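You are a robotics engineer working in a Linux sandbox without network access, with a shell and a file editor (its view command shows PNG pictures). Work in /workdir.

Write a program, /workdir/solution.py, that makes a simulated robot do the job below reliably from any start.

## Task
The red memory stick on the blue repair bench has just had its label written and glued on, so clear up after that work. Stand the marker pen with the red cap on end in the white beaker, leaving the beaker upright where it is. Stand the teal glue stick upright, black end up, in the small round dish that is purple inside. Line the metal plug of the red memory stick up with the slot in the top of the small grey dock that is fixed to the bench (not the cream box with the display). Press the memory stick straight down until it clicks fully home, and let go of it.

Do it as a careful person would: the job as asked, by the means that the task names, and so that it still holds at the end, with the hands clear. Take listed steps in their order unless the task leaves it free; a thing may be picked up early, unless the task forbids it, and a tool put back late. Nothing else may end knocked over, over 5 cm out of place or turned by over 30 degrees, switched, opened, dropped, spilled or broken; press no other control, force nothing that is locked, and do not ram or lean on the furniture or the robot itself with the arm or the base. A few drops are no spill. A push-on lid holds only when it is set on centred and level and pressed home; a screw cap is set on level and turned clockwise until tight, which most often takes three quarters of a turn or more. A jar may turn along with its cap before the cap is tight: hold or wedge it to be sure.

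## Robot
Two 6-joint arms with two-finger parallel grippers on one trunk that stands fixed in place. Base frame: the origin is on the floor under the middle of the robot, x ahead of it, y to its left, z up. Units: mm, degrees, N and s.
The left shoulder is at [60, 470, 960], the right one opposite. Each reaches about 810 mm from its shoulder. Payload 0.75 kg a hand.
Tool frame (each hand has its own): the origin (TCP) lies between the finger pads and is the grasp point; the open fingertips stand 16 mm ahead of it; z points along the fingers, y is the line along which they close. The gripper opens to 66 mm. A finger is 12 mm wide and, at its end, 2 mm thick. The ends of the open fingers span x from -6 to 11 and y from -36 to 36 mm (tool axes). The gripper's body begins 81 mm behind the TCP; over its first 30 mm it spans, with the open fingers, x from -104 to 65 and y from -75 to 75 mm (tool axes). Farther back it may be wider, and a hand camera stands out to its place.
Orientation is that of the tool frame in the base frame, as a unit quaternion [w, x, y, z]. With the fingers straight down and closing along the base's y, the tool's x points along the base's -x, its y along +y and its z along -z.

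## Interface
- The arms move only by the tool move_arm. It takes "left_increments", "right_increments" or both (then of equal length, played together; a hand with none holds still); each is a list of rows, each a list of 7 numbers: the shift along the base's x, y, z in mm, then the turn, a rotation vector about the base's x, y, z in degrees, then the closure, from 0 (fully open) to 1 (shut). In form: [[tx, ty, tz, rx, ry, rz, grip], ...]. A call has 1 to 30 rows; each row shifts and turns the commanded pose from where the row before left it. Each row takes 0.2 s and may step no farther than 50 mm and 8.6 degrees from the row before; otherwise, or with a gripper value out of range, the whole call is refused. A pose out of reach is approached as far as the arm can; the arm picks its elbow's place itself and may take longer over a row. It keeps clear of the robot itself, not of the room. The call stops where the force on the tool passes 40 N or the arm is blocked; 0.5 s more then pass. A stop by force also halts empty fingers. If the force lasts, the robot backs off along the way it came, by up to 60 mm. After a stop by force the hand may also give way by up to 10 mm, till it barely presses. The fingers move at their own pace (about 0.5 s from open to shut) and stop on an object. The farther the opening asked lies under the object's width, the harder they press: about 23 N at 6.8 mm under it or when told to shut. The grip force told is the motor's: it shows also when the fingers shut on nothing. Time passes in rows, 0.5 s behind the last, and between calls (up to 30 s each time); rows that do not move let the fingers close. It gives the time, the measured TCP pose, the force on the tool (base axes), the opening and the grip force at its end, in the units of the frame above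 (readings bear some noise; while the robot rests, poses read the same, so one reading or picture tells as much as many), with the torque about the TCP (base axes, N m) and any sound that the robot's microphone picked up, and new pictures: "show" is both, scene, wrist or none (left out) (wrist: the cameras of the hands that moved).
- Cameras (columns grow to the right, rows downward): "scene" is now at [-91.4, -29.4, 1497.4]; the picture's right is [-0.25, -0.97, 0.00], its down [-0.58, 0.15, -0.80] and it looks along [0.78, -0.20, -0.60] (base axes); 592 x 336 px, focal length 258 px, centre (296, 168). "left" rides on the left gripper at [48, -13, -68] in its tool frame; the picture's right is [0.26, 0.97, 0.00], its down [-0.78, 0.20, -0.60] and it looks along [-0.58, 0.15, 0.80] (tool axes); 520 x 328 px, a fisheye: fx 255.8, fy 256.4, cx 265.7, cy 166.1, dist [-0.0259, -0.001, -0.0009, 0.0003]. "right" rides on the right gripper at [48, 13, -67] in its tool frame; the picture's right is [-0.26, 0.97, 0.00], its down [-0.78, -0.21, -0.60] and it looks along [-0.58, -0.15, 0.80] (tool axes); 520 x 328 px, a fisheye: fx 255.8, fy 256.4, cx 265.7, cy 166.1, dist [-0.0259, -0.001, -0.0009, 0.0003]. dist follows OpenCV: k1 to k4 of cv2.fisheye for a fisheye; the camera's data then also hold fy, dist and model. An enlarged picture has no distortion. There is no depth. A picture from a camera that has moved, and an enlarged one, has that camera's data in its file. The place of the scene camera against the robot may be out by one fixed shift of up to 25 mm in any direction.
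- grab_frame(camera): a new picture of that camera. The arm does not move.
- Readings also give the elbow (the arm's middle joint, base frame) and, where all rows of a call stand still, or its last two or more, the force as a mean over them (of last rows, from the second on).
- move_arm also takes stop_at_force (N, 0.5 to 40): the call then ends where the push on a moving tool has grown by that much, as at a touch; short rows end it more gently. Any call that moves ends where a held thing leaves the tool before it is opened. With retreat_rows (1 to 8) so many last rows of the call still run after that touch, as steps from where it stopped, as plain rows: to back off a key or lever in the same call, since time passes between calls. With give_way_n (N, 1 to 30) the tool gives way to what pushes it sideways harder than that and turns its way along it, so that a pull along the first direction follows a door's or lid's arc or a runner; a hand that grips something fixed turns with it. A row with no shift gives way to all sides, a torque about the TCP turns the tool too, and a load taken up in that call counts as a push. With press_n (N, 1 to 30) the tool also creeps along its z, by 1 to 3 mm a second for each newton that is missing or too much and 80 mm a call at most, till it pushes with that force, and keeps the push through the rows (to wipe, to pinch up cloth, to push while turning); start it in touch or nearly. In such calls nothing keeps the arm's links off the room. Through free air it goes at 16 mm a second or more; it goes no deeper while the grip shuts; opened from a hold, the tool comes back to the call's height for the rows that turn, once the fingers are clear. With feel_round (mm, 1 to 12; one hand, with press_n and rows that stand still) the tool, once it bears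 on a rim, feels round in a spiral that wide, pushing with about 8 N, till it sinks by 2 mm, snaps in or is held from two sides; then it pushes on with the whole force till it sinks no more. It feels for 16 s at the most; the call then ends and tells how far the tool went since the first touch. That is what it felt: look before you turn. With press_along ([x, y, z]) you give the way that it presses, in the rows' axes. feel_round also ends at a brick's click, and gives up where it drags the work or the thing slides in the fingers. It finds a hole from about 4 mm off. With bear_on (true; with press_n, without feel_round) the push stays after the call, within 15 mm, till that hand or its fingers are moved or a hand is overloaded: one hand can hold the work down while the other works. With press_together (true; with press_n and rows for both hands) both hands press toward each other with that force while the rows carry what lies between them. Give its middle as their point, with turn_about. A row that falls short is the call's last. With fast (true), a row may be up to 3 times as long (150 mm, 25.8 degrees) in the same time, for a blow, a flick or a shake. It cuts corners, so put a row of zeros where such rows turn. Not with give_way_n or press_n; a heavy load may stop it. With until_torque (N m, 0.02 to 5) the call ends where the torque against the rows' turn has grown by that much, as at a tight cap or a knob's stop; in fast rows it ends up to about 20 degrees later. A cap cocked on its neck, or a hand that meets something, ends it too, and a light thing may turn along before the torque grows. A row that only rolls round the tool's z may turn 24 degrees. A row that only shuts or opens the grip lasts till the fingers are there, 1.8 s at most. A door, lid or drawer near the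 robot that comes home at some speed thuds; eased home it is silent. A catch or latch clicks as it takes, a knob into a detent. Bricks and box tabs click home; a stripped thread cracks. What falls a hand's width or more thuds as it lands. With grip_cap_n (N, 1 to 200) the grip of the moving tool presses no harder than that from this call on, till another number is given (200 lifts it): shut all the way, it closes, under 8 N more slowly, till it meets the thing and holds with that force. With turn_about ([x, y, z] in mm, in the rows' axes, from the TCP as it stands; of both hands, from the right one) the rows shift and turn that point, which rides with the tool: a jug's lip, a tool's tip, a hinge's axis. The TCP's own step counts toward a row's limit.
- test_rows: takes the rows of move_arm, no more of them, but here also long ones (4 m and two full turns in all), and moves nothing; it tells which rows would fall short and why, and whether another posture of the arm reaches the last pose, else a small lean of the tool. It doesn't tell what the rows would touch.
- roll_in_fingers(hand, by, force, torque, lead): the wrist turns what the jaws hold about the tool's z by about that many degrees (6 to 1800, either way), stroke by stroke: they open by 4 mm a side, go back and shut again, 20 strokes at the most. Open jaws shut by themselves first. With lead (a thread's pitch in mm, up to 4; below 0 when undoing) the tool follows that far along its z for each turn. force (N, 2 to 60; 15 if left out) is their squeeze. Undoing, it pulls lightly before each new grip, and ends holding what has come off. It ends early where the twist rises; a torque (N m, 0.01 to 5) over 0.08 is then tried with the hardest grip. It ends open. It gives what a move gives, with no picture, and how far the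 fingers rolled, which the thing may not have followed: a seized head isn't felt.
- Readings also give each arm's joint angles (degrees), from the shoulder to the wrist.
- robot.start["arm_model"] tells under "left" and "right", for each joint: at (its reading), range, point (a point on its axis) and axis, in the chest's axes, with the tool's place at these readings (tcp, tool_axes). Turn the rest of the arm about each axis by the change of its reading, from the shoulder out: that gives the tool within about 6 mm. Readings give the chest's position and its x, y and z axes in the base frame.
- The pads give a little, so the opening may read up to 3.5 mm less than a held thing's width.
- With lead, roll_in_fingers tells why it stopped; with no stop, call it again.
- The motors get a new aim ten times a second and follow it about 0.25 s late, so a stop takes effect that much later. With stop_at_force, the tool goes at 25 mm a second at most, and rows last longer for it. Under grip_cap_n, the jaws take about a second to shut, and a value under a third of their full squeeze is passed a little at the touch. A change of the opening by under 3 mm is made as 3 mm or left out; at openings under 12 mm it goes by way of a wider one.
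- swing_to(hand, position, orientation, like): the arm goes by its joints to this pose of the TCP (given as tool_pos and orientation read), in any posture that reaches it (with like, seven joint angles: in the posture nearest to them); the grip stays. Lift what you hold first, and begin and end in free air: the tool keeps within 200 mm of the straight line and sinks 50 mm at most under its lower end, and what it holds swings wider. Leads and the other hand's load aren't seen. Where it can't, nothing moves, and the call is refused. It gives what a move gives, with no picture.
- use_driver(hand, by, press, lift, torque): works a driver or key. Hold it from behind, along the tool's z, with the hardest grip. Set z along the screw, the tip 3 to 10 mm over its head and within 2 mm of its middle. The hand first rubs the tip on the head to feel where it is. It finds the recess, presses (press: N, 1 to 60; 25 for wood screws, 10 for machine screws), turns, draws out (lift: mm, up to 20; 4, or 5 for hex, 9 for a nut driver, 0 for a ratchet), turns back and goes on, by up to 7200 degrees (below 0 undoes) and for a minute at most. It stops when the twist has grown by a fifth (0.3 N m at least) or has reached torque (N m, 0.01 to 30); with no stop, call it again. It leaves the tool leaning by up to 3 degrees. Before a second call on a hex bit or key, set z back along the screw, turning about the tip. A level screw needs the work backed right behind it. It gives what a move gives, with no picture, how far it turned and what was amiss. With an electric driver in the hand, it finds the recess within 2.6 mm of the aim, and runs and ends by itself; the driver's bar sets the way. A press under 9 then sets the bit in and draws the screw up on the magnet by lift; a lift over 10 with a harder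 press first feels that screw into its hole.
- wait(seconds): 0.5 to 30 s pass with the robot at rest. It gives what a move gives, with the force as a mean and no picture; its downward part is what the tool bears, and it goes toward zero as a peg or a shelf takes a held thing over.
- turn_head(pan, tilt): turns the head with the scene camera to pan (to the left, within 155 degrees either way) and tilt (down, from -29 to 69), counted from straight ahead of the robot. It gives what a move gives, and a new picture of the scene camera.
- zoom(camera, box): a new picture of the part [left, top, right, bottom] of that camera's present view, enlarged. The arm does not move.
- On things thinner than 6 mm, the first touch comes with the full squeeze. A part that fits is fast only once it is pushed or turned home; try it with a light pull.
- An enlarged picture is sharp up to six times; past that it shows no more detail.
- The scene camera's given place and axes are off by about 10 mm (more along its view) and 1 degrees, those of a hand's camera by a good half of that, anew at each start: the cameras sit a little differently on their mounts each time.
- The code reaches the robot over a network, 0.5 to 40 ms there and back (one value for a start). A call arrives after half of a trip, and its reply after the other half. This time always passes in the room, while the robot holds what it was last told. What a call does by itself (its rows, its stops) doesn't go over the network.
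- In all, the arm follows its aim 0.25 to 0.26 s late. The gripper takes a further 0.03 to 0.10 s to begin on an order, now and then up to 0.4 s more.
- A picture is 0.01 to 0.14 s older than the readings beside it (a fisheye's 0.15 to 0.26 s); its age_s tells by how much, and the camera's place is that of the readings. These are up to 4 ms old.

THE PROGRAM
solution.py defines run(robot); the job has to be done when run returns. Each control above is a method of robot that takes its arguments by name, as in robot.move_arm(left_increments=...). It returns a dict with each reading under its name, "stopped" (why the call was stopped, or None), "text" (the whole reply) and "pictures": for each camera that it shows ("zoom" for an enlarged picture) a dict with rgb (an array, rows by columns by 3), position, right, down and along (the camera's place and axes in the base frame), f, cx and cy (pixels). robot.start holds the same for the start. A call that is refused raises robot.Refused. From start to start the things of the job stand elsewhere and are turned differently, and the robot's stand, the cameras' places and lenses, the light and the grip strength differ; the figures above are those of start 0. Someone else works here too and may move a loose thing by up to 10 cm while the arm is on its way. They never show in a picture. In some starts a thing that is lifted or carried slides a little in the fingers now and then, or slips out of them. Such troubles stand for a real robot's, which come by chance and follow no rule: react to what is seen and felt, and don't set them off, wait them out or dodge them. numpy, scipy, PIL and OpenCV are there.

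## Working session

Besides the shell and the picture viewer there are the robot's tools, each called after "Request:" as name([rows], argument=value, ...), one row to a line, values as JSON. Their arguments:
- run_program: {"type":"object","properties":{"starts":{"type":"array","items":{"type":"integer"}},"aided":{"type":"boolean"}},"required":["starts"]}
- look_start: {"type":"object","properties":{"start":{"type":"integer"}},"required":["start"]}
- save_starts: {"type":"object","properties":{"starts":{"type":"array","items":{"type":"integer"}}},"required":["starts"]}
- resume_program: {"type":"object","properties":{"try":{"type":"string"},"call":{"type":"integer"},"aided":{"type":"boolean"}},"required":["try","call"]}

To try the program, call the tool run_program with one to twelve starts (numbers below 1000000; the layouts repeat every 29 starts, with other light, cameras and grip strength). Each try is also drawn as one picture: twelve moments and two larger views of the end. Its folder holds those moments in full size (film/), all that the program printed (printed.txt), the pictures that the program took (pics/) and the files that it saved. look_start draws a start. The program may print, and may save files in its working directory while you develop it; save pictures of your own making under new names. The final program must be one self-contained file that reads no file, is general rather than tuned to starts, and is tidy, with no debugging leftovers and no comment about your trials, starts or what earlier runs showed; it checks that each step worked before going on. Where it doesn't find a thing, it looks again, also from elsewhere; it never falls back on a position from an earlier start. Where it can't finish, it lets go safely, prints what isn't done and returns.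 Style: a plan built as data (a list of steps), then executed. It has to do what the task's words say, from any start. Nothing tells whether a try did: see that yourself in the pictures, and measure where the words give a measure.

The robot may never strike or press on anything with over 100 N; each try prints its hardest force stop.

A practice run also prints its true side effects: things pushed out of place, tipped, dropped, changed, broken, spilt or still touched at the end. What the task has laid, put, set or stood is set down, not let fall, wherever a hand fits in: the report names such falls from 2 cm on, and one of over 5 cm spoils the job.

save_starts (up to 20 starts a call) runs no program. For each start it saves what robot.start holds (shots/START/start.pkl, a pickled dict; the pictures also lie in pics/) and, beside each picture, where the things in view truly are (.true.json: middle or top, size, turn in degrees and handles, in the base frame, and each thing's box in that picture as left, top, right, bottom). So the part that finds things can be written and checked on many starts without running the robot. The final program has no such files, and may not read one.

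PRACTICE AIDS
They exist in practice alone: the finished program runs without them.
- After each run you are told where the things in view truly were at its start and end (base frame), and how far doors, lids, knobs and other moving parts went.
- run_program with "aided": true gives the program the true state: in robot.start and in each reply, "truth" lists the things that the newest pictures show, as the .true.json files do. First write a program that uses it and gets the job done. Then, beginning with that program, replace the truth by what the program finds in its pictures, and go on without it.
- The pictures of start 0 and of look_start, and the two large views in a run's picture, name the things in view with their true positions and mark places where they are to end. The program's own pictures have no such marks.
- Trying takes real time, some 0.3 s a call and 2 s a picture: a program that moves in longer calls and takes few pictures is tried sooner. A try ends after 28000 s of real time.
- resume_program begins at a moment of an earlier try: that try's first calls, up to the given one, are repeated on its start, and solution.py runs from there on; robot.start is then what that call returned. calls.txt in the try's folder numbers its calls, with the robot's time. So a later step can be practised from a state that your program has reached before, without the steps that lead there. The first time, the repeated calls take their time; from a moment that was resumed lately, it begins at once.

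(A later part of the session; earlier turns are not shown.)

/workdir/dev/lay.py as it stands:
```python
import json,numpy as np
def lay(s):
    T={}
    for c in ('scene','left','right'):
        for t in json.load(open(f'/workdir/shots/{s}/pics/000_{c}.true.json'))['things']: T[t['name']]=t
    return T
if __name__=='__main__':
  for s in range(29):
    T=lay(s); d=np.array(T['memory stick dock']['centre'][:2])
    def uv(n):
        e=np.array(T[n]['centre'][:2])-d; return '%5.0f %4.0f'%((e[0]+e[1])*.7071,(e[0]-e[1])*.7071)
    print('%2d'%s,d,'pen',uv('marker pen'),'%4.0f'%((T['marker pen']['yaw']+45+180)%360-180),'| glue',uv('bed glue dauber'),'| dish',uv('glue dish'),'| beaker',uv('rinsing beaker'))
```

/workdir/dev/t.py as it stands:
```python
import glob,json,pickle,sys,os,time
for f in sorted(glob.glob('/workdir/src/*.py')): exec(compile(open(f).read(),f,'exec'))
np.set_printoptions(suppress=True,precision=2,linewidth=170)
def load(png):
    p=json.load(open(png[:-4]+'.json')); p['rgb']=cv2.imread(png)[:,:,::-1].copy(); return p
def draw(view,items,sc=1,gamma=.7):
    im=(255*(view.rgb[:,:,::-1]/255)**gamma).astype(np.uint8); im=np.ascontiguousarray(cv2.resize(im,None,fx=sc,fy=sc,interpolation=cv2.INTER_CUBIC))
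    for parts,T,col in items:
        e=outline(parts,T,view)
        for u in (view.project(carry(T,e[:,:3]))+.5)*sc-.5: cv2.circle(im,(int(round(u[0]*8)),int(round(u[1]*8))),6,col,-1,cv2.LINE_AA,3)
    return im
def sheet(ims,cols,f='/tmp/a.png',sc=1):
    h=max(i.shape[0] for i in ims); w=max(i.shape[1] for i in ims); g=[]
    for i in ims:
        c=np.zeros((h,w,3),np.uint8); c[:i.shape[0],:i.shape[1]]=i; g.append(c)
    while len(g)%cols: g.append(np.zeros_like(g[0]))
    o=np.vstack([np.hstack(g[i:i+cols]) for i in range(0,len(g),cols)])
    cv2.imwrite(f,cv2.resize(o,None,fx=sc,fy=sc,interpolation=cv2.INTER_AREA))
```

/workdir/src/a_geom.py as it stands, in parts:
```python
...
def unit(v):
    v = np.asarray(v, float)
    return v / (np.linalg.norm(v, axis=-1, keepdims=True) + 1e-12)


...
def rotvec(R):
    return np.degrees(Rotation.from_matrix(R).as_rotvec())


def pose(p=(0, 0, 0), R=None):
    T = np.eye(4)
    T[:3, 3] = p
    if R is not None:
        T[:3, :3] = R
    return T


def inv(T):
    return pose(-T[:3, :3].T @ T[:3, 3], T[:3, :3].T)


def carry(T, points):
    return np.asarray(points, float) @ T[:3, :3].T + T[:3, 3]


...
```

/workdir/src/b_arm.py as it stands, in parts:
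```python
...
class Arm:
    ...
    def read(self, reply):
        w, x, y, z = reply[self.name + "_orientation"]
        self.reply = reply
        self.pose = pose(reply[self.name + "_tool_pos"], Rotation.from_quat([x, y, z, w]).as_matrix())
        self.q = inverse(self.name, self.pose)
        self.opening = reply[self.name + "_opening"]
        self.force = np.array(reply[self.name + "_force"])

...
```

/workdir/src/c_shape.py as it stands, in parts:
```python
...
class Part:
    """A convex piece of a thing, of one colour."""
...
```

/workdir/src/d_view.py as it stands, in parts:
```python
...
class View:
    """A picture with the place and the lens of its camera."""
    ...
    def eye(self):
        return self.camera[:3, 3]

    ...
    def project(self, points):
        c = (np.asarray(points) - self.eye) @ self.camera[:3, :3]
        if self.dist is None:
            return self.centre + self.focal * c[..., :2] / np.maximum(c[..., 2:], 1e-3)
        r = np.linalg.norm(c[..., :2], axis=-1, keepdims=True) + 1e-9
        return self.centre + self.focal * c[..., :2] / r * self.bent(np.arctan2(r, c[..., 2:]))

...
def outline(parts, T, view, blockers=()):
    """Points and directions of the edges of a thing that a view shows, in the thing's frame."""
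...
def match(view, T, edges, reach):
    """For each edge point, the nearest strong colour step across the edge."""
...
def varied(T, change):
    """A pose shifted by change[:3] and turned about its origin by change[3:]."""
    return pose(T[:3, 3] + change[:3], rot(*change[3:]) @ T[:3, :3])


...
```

```bash
cd /workdir && cat > /tmp/v.py <<'E'
exec(open('/workdir/dev/t.py').read())
ims=[]
o=pickle.load(open(f'runs/011_start3/out.pkl','rb'))
for e in o:
    v=View(e['pic']); C=inv(e['pose'])@v.camera
    if not e['zoom']: print(e['cam'],e['open'],C[:3,3],C[:3,2])
    if e['zoom']:
        im=draw(v,[],1.3,.5); g=e['open']/2
        for X in [(x,s*g,16) for x in (-6,6) for s in (-1,1)]+[(0,0,0)]:
            u=v.project(carry(e['pose'],X))*1.3; cv2.circle(im,(int(u[0]),int(u[1])),3,(0,0,255),-1)
        ims.append(im)
for s in (12,20,23):
  for e in pickle.load(open(f'runs/011_start{s}/out.pkl','rb'))[::5]:
    v=View(e['pic']); C=inv(e['pose'])@v.camera; print(s,e['cam'],e['open'],C[:3,3],C[:3,2],v.focal,v.centre,v.dist*100)
sheet(ims,2)
E
python /tmp/v.py
```

```text
left 66.1 [ 46.27 -12.62 -68.1 ] [-0.58  0.15  0.8 ]
left 44.1 [ 46.15 -12.82 -67.7 ] [-0.58  0.15  0.8 ]
left 20.1 [ 46.14 -12.83 -67.68] [-0.58  0.15  0.8 ]
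right 66.1 [ 48.3   12.12 -69.65] [-0.58 -0.15  0.8 ]
right 44.1 [ 48.11  12.22 -69.57] [-0.58 -0.15  0.8 ]
right 20.1 [ 47.88  12.48 -69.58] [-0.58 -0.15  0.8 ]
12 left 66.0 [ 48.26 -12.18 -68.27] [-0.58  0.15  0.8 ] [255.8 256.4] [265.2 165.6] [-2.59 -0.1  -0.09  0.03]
12 right 66.0 [ 46.7   12.78 -68.85] [-0.58 -0.15  0.8 ] [255.8 256.4] [265.2 165.6] [-2.59 -0.1  -0.09  0.03]
20 left 66.0 [ 48.33 -11.68 -67.97] [-0.58  0.15  0.8 ] [255.8 256.4] [265.2 165.6] [-2.59 -0.1  -0.09  0.03]
20 right 66.0 [ 46.75  12.46 -68.82] [-0.58 -0.15  0.8 ] [255.8 256.4] [265.2 165.6] [-2.59 -0.1  -0.09  0.03]
23 left 66.0 [ 47.78 -13.29 -68.05] [-0.58  0.15  0.8 ] [255.8 256.4] [265.2 165.6] [-2.59 -0.1  -0.09  0.03]
23 right 66.0 [ 47.4   13.39 -69.12] [-0.58 -0.15  0.8 ] [255.8 256.4] [265.2 165.6] [-2.59 -0.1  -0.09  0.03]
```

View /tmp/a.png

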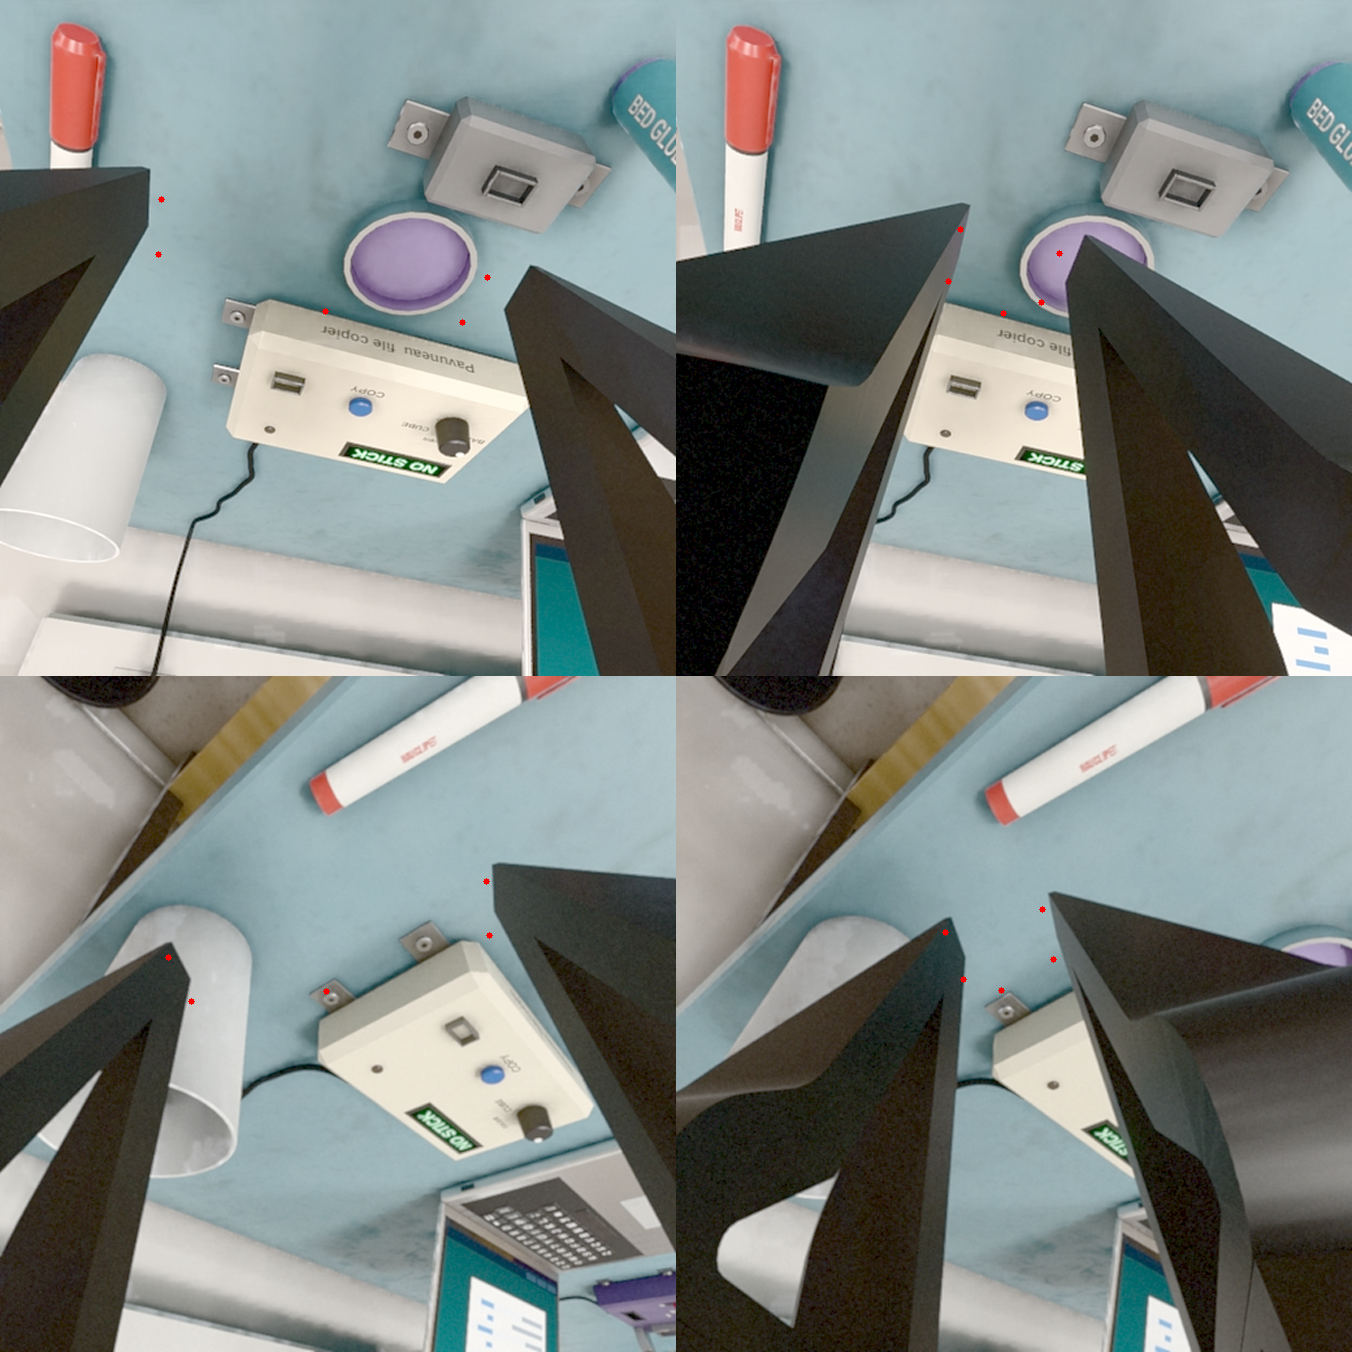

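```bash
cd /workdir && cat > dev/fing.py <<'E'
exec(open('/workdir/dev/t.py').read())
ZB=-22
def corners(g,s,x0,x1,t0,xa,xb,xc,xd,t1,dg,lean):
    g=g+dg
    return np.array([[x0,g,16],[x1,g,16],[x0,g+t0,16],[x1,g+t0,16],[xa,g+lean,ZB],[xb,g+lean,ZB],[xc,g+t1,ZB],[xd,g+t1,ZB]])*[1,s,1]
P=dict(x0=-6,x1=6,t0=2,xa=-17.5,xb=17.5,xc=-17.5,xd=17.5,t1=16,dg=0,lean=0)
sets=[]
for s in (3,12,20,23):
    o=pickle.load(open(f'runs/011_start{s}/out.pkl','rb'))
    for h in ('left','right'):
        E=[e for e in o if e['cam']==h]; C0=inv(E[0]['pose'])@View(E[0]['pic']).camera; V=[]
        for e in E:
            C=inv(e['pose'])@View(e['pic']).camera; C[:3,3]=C0[:3,3]
            V.append((View(e['pic'],C),e['open']/2,e['zoom']))
        sets.append(V)
def parts(g,P): return [Part('black',corners(g,s,**P),creases=False) for s in (-1,1)]
def edges(g,P,T,v):
    e=outline(parts(g,P),T,v); return e[e[:,2]>ZB+3]
Ts=[]
for V in sets:
    v,g,_=V[0]; dark=cv2.GaussianBlur((v.rgb.max(2)<45).astype(np.float32),(0,0),1.5)
    e=edges(g,P,np.eye(4),v); best=(-9,None)
    cen=np.array([[0,-g-6,-5],[0,g+6,-5]])[e[:,9].astype(int)]
    ray=unit(e[:,:3]-v.eye); n=unit(np.cross(e[:,3:6],ray)); n*=np.sign(((e[:,:3]-cen)*n).sum(1))[:,None]
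    for d in itertools.product(np.arange(-12,13,1.5),repeat=3):
        a=v.project(e[:,:3]+d-n*1).astype(int).clip(0,[519,327]); b=v.project(e[:,:3]+d+n*1).astype(int).clip(0,[519,327])
        sc=(dark[a[:,1],a[:,0]]-dark[b[:,1],b[:,0]]).mean()
        if sc>best[0]: best=(sc,d)
    print(best); Ts.append(pose(best[1]))
free=['x1','x0','t0','xa','xb','xd','t1','dg','lean']
for it in range(9):
    data=[]
    for k,V in enumerate(sets):
        for v,g,z in V:
            e=edges(g,P,Ts[k],v); tg,n,o,w=match(v,Ts[k],e,max(3,14-2*it)); data.append((k,v,g,e,tg,n,w))
    def res(x):
        Q=dict(P); Q.update(zip(free,x)); Q['xc']=Q['xa']+(Q['xb']-Q['xd']); r=[]; D=x[len(free):].reshape(-1,6)
        for k,v,g,e,tg,n,w in data:
            X=np.zeros((len(e),3))
            for i,s in enumerate((-1,1)):
                c=corners(g,s,**Q); m=e[:,9]==i; a=c[e[m,6].astype(int)];b=c[e[m,7].astype(int)]; X[m]=a+e[m,8:9]*(b-a)
            r.append(((v.project(carry(varied(Ts[k],D[k]),X))-tg)*n).sum(1)*np.sqrt(w))
        for k,T in enumerate(Ts):
            U=varied(T,D[k]); r.append(np.r_[U[:3,3]/4,rotvec(U[:3,:3])/.5])
        r.append([(Q['x0']+Q['x1'])*5]); r.append((x[:len(free)]-[P[k] for k in free])*.3)
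        return np.concatenate(r)
    s=least_squares(res,np.r_[[P[k] for k in free],np.zeros(6*len(Ts))],loss='soft_l1',f_scale=.7,max_nfev=6)
    P.update(zip(free,s.x)); P['xc']=P['xa']+(P['xb']-P['xd']); Ts=[varied(T,d) for T,d in zip(Ts,s.x[len(free):].reshape(-1,6))]
    print({k:round(float(v),2) for k,v in P.items()},np.sqrt(np.mean(s.fun**2)).round(2),np.median(abs(s.fun)).round(2))
for T in Ts: print(T[:3,3],rotvec(T[:3,:3]))
sheet([draw(v,[(parts(g,P),Ts[k],(0,255,255))],1,.5) for k in (0,1,4) for v,g,z in sets[k] if z],3)
E
python dev/fing.py
```

```text
(np.float32(0.41691035), (np.float64(9.0), np.float64(0.0), np.float64(-12.0)))
(np.float32(0.5951679), (np.float64(4.5), np.float64(1.5), np.float64(-9.0)))
(np.float32(0.48738575), (np.float64(4.5), np.float64(-4.5), np.float64(-12.0)))
(np.float32(0.52505094), (np.float64(0.0), np.float64(-3.0), np.float64(-9.0)))
(np.float32(0.576198), (np.float64(3.0), np.float64(-1.5), np.float64(-12.0)))
(np.float32(0.5720228), (np.float64(-3.0), np.float64(-1.5), np.float64(-12.0)))
(np.float32(0.5644697), (np.float64(9.0), np.float64(-3.0), np.float64(-12.0)))
(np.float32(0.556468), (np.float64(-1.5), np.float64(4.5), np.float64(-12.0)))
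{'x0': -5.41, 'x1': 6.34, 't0': 4.05, 'xa': -17.75, 'xb': 17.66, 'xc': -15.2, 'xd': 15.1, 't1': 20.04, 'dg': -0.33, 'lean': 2.7} 3.1 1.25
{'x0': -4.68, 'x1': 6.23, 't0': 3.47, 'xa': -20.43, 'xb': 17.63, 'xc': -15.96, 'xd': 13.16, 't1': 22.46, 'dg': -0.35, 'lean': 4.79} 1.68 0.62
{'x0': -4.39, 'x1': 5.13, 't0': 2.57, 'xa': -19.04, 'xb': 15.39, 'xc': -16.28, 'xd': 12.63, 't1': 19.95, 'dg': -0.21, 'lean': 4.27} 0.75 0.3
{'x0': -8.75, 'x1': 1.04, 't0': 1.81, 'xa': -22.48, 'xb': 15.39, 'xc': -15.68, 'xd': 8.59, 't1': 18.85, 'dg': -0.0, 'lean': 3.85} 0.79 0.2
{'x0': -6.18, 'x1': 3.52, 't0': 1.84, 'xa': -19.97, 'xb': 16.62, 'xc': -14.59, 'xd': 11.24, 't1': 18.54, 'dg': 0.02, 'lean': 3.83} 0.86 0.25
{'x0': -4.41, 'x1': 5.36, 't0': 1.72, 'xa': -17.9, 'xb': 17.91, 'xc': -12.88, 'xd': 12.89, 't1': 18.84, 'dg': 0.04, 'lean': 3.75} 0.54 0.23
{'x0': -4.58, 'x1': 5.23, 't0': 1.68, 'xa': -18.08, 'xb': 17.23, 'xc': -13.58, 'xd': 12.73, 't1': 18.94, 'dg': 0.03, 'lean': 3.78} 0.41 0.2
{'x0': -4.81, 'x1': 5.0, 't0': 1.68, 'xa': -18.35, 'xb': 16.85, 'xc': -13.94, 'xd': 12.45, 't1': 18.98, 'dg': 0.03, 'lean': 3.78} 0.41 0.22
{'x0': -4.87, 'x1': 4.95, 't0': 1.69, 'xa': -18.52, 'xb': 16.4, 'xc': -14.61, 'xd': 12.49, 't1': 18.8, 'dg': 0.02, 'lean': 3.82} 0.4 0.21
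[ 10.47   0.49 -10.14] [ 0.15 -0.22  0.11]
[3.82 0.97 1.34] [-0.87 -0.03 -0.16]
[ 4.77 -5.11 -5.41] [ 0.24 -0.27  0.25]
[-0.78 -3.96 -0.31] [-0.15 -0.    0.19]
[1.28 0.34 0.26] [ 0.51 -0.06  0.84]
[-4.85 -3.21 -0.5 ] [ 0.04 -0.02  0.03]
[ 8.09 -1.21  0.37] [0.46 0.24 0.59]
[-2.68  3.86 -2.68] [-0.02 -0.21 -0.01]
```

View /tmp/a.png

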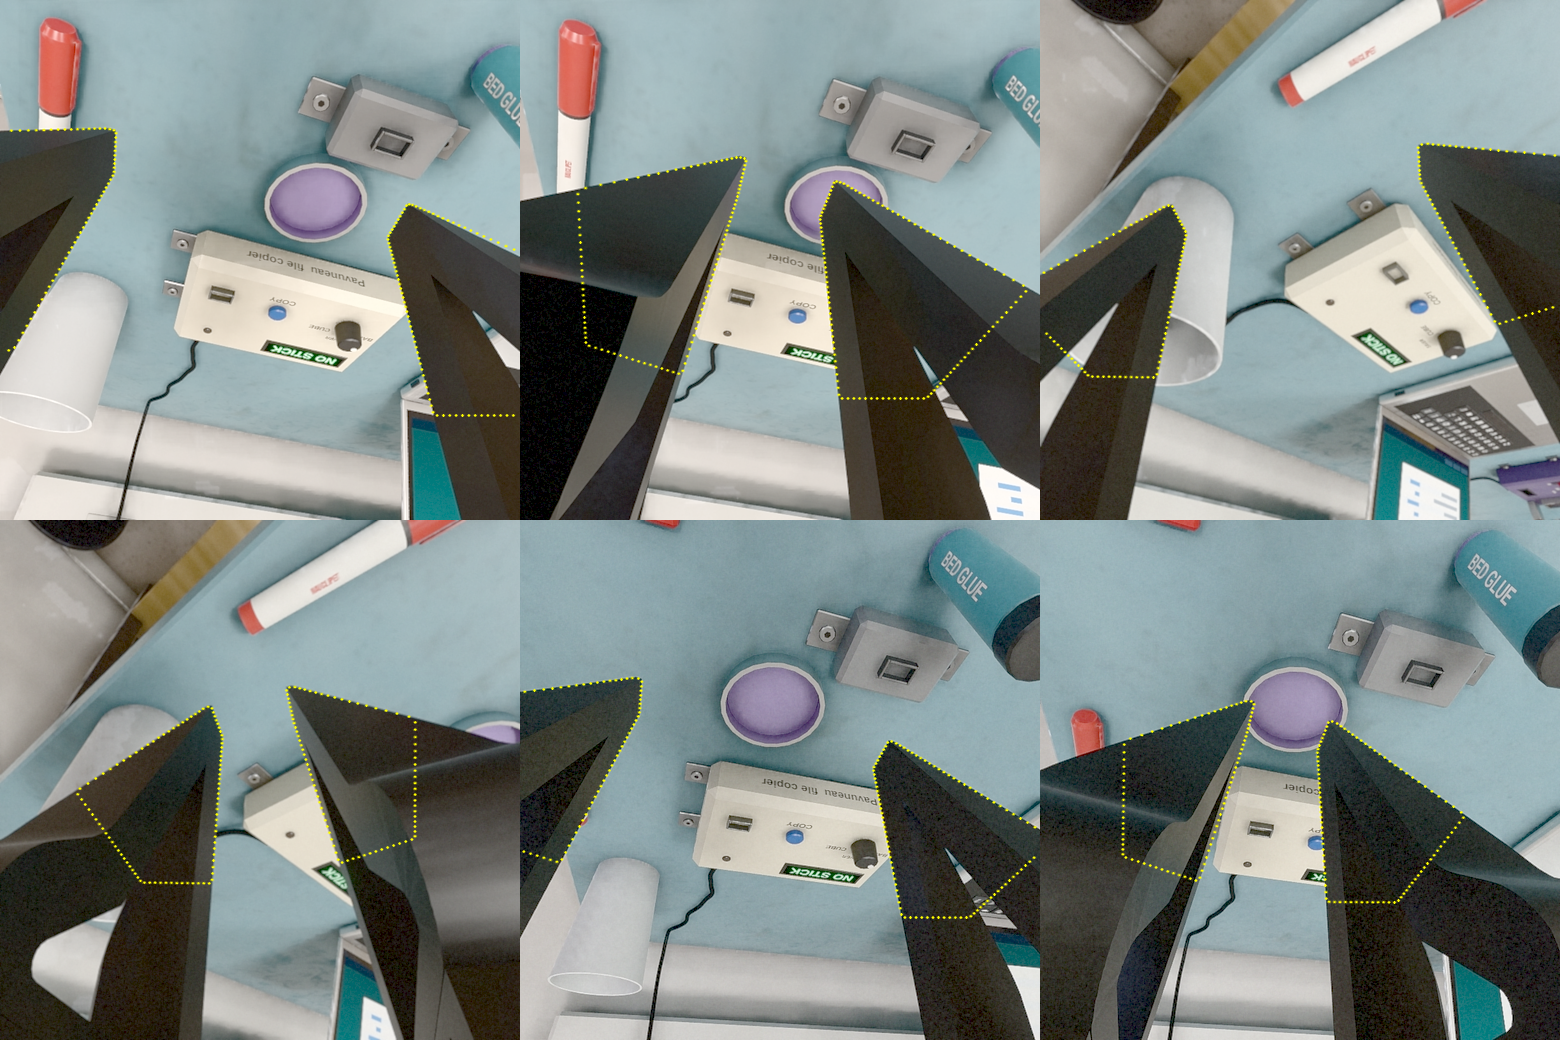

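```bash
cd /workdir && cat > /tmp/v.py <<'E'
exec(open('/workdir/dev/t.py').read())
exec(open('/workdir/dev/lay.py').read().split('if __name')[0])
for s in range(29):
    d=pickle.load(open(f'shots/{s}/start.pkl','rb'))
    T=lay(s); dk=np.array(T['memory stick dock']['centre'])
    print(s,dk[:2],np.round(d['left_tool_pos']),np.round(d['right_tool_pos']),d['head pan, tilt'],[ (np.array(T[k]['centre'])-dk*[1,1,0]) for k in ('writer copy button',) if k in T], 'cab' if 'first aid cabinet door' in T else '')
ims=[draw(View(pickle.load(open(f'shots/{s}/start.pkl','rb'))['pictures']['scene']),[],1.3,.8) for s in (22,1,16,27)]
sheet(ims,2)
E
python /tmp/v.py
```

```text
0 [552. 127.] [ 301.  470. 1158.] [ 301. -470. 1158.] [-14.3, 36.6] [] cab
1 [516. 163.] [ 292.  201. 1207.] [ 300. -470. 1158.] [-5.9, 42.7] [array([ 101., -118.,  944.])] cab
2 [552. 127.] [ 301.  470. 1158.] [ 300. -470. 1158.] [11.9, 41.6] [] 
3 [552. 127.] [ 300.  470. 1158.] [ 301. -470. 1158.] [8.9, 48.1] [] 
4 [552. 127.] [ 300.  470. 1158.] [ 301. -470. 1158.] [-5.6, 42.5] [] cab
5 [587. 163.] [ 300.  470. 1158.] [ 300. -470. 1158.] [1.2, 36.9] [] cab
6 [552. 198.] [ 300.  189. 1208.] [ 300. -470. 1159.] [-11.2, 33.9] [] cab
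7 [587. 163.] [ 300.  470. 1159.] [ 300. -470. 1158.] [-0.2, 31.5] [] cab
8 [622. 127.] [ 300.  470. 1158.] [ 300. -469. 1158.] [7.7, 44.4] [] 
9 [552. 127.] [ 300.  470. 1159.] [ 300. -470. 1158.] [-9.0, 43.1] [] cab
10 [587. 163.] [ 300.  470. 1158.] [ 300. -470. 1158.] [12.1, 29.4] [] cab
11 [587.  92.] [ 300.  470. 1158.] [ 301. -470. 1158.] [-20.5, 40.2] [] 
12 [552. 127.] [ 300.  470. 1158.] [ 300. -471. 1158.] [10.8, 50.6] [] 
13 [552. 127.] [ 300.  470. 1158.] [ 301. -470. 1158.] [-12.6, 31.7] [] cab
14 [552. 127.] [ 304.  182. 1207.] [ 300. -470. 1158.] [-3.5, 38.7] [] cab
15 [552. 127.] [ 301.  470. 1158.] [ 301. -470. 1158.] [-5.6, 44.9] [] cab
16 [552. 127.] [ 300.  470. 1158.] [ 301. -470. 1158.] [14.0, 30.6] [] 
17 [552. 127.] [ 300.  470. 1158.] [ 301. -470. 1158.] [9.3, 48.5] [] 
18 [552. 127.] [ 301.  470. 1158.] [ 301. -470. 1158.] [-18.4, 35.5] [] cab
19 [552. 127.] [ 300.  470. 1158.] [ 301. -470. 1158.] [6.2, 37.9] [] cab
20 [552. 127.] [ 300.  470. 1158.] [ 301. -470. 1159.] [-13.8, 30.7] [] cab
21 [587. 163.] [ 300.  470. 1158.] [ 300. -470. 1158.] [-14.1, 49.2] [] cab
22 [410. 269.] [ 272.  318. 1208.] [ 293. -411. 1158.] [-0.1, 43.0] [array([ 101., -118.,  944.])] cab
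23 [552. 127.] [ 300.  470. 1159.] [ 300. -470. 1159.] [-4.1, 34.9] [] cab
24 [552. 127.] [ 300.  470. 1158.] [ 301. -470. 1158.] [-12.6, 41.8] [] cab
25 [552. 127.] [ 300.  470. 1158.] [ 301. -470. 1158.] [-9.9, 38.5] [] cab
26 [587.  92.] [ 300.  470. 1158.] [ 300. -470. 1158.] [-6.5, 27.7] [] 
27 [552. 198.] [ 300.  470. 1158.] [ 300. -470. 1159.] [-3.1, 45.7] [] cab
28 [552. 127.] [ 300.  470. 1158.] [ 300. -470. 1158.] [10.4, 38.7] [] cab
```

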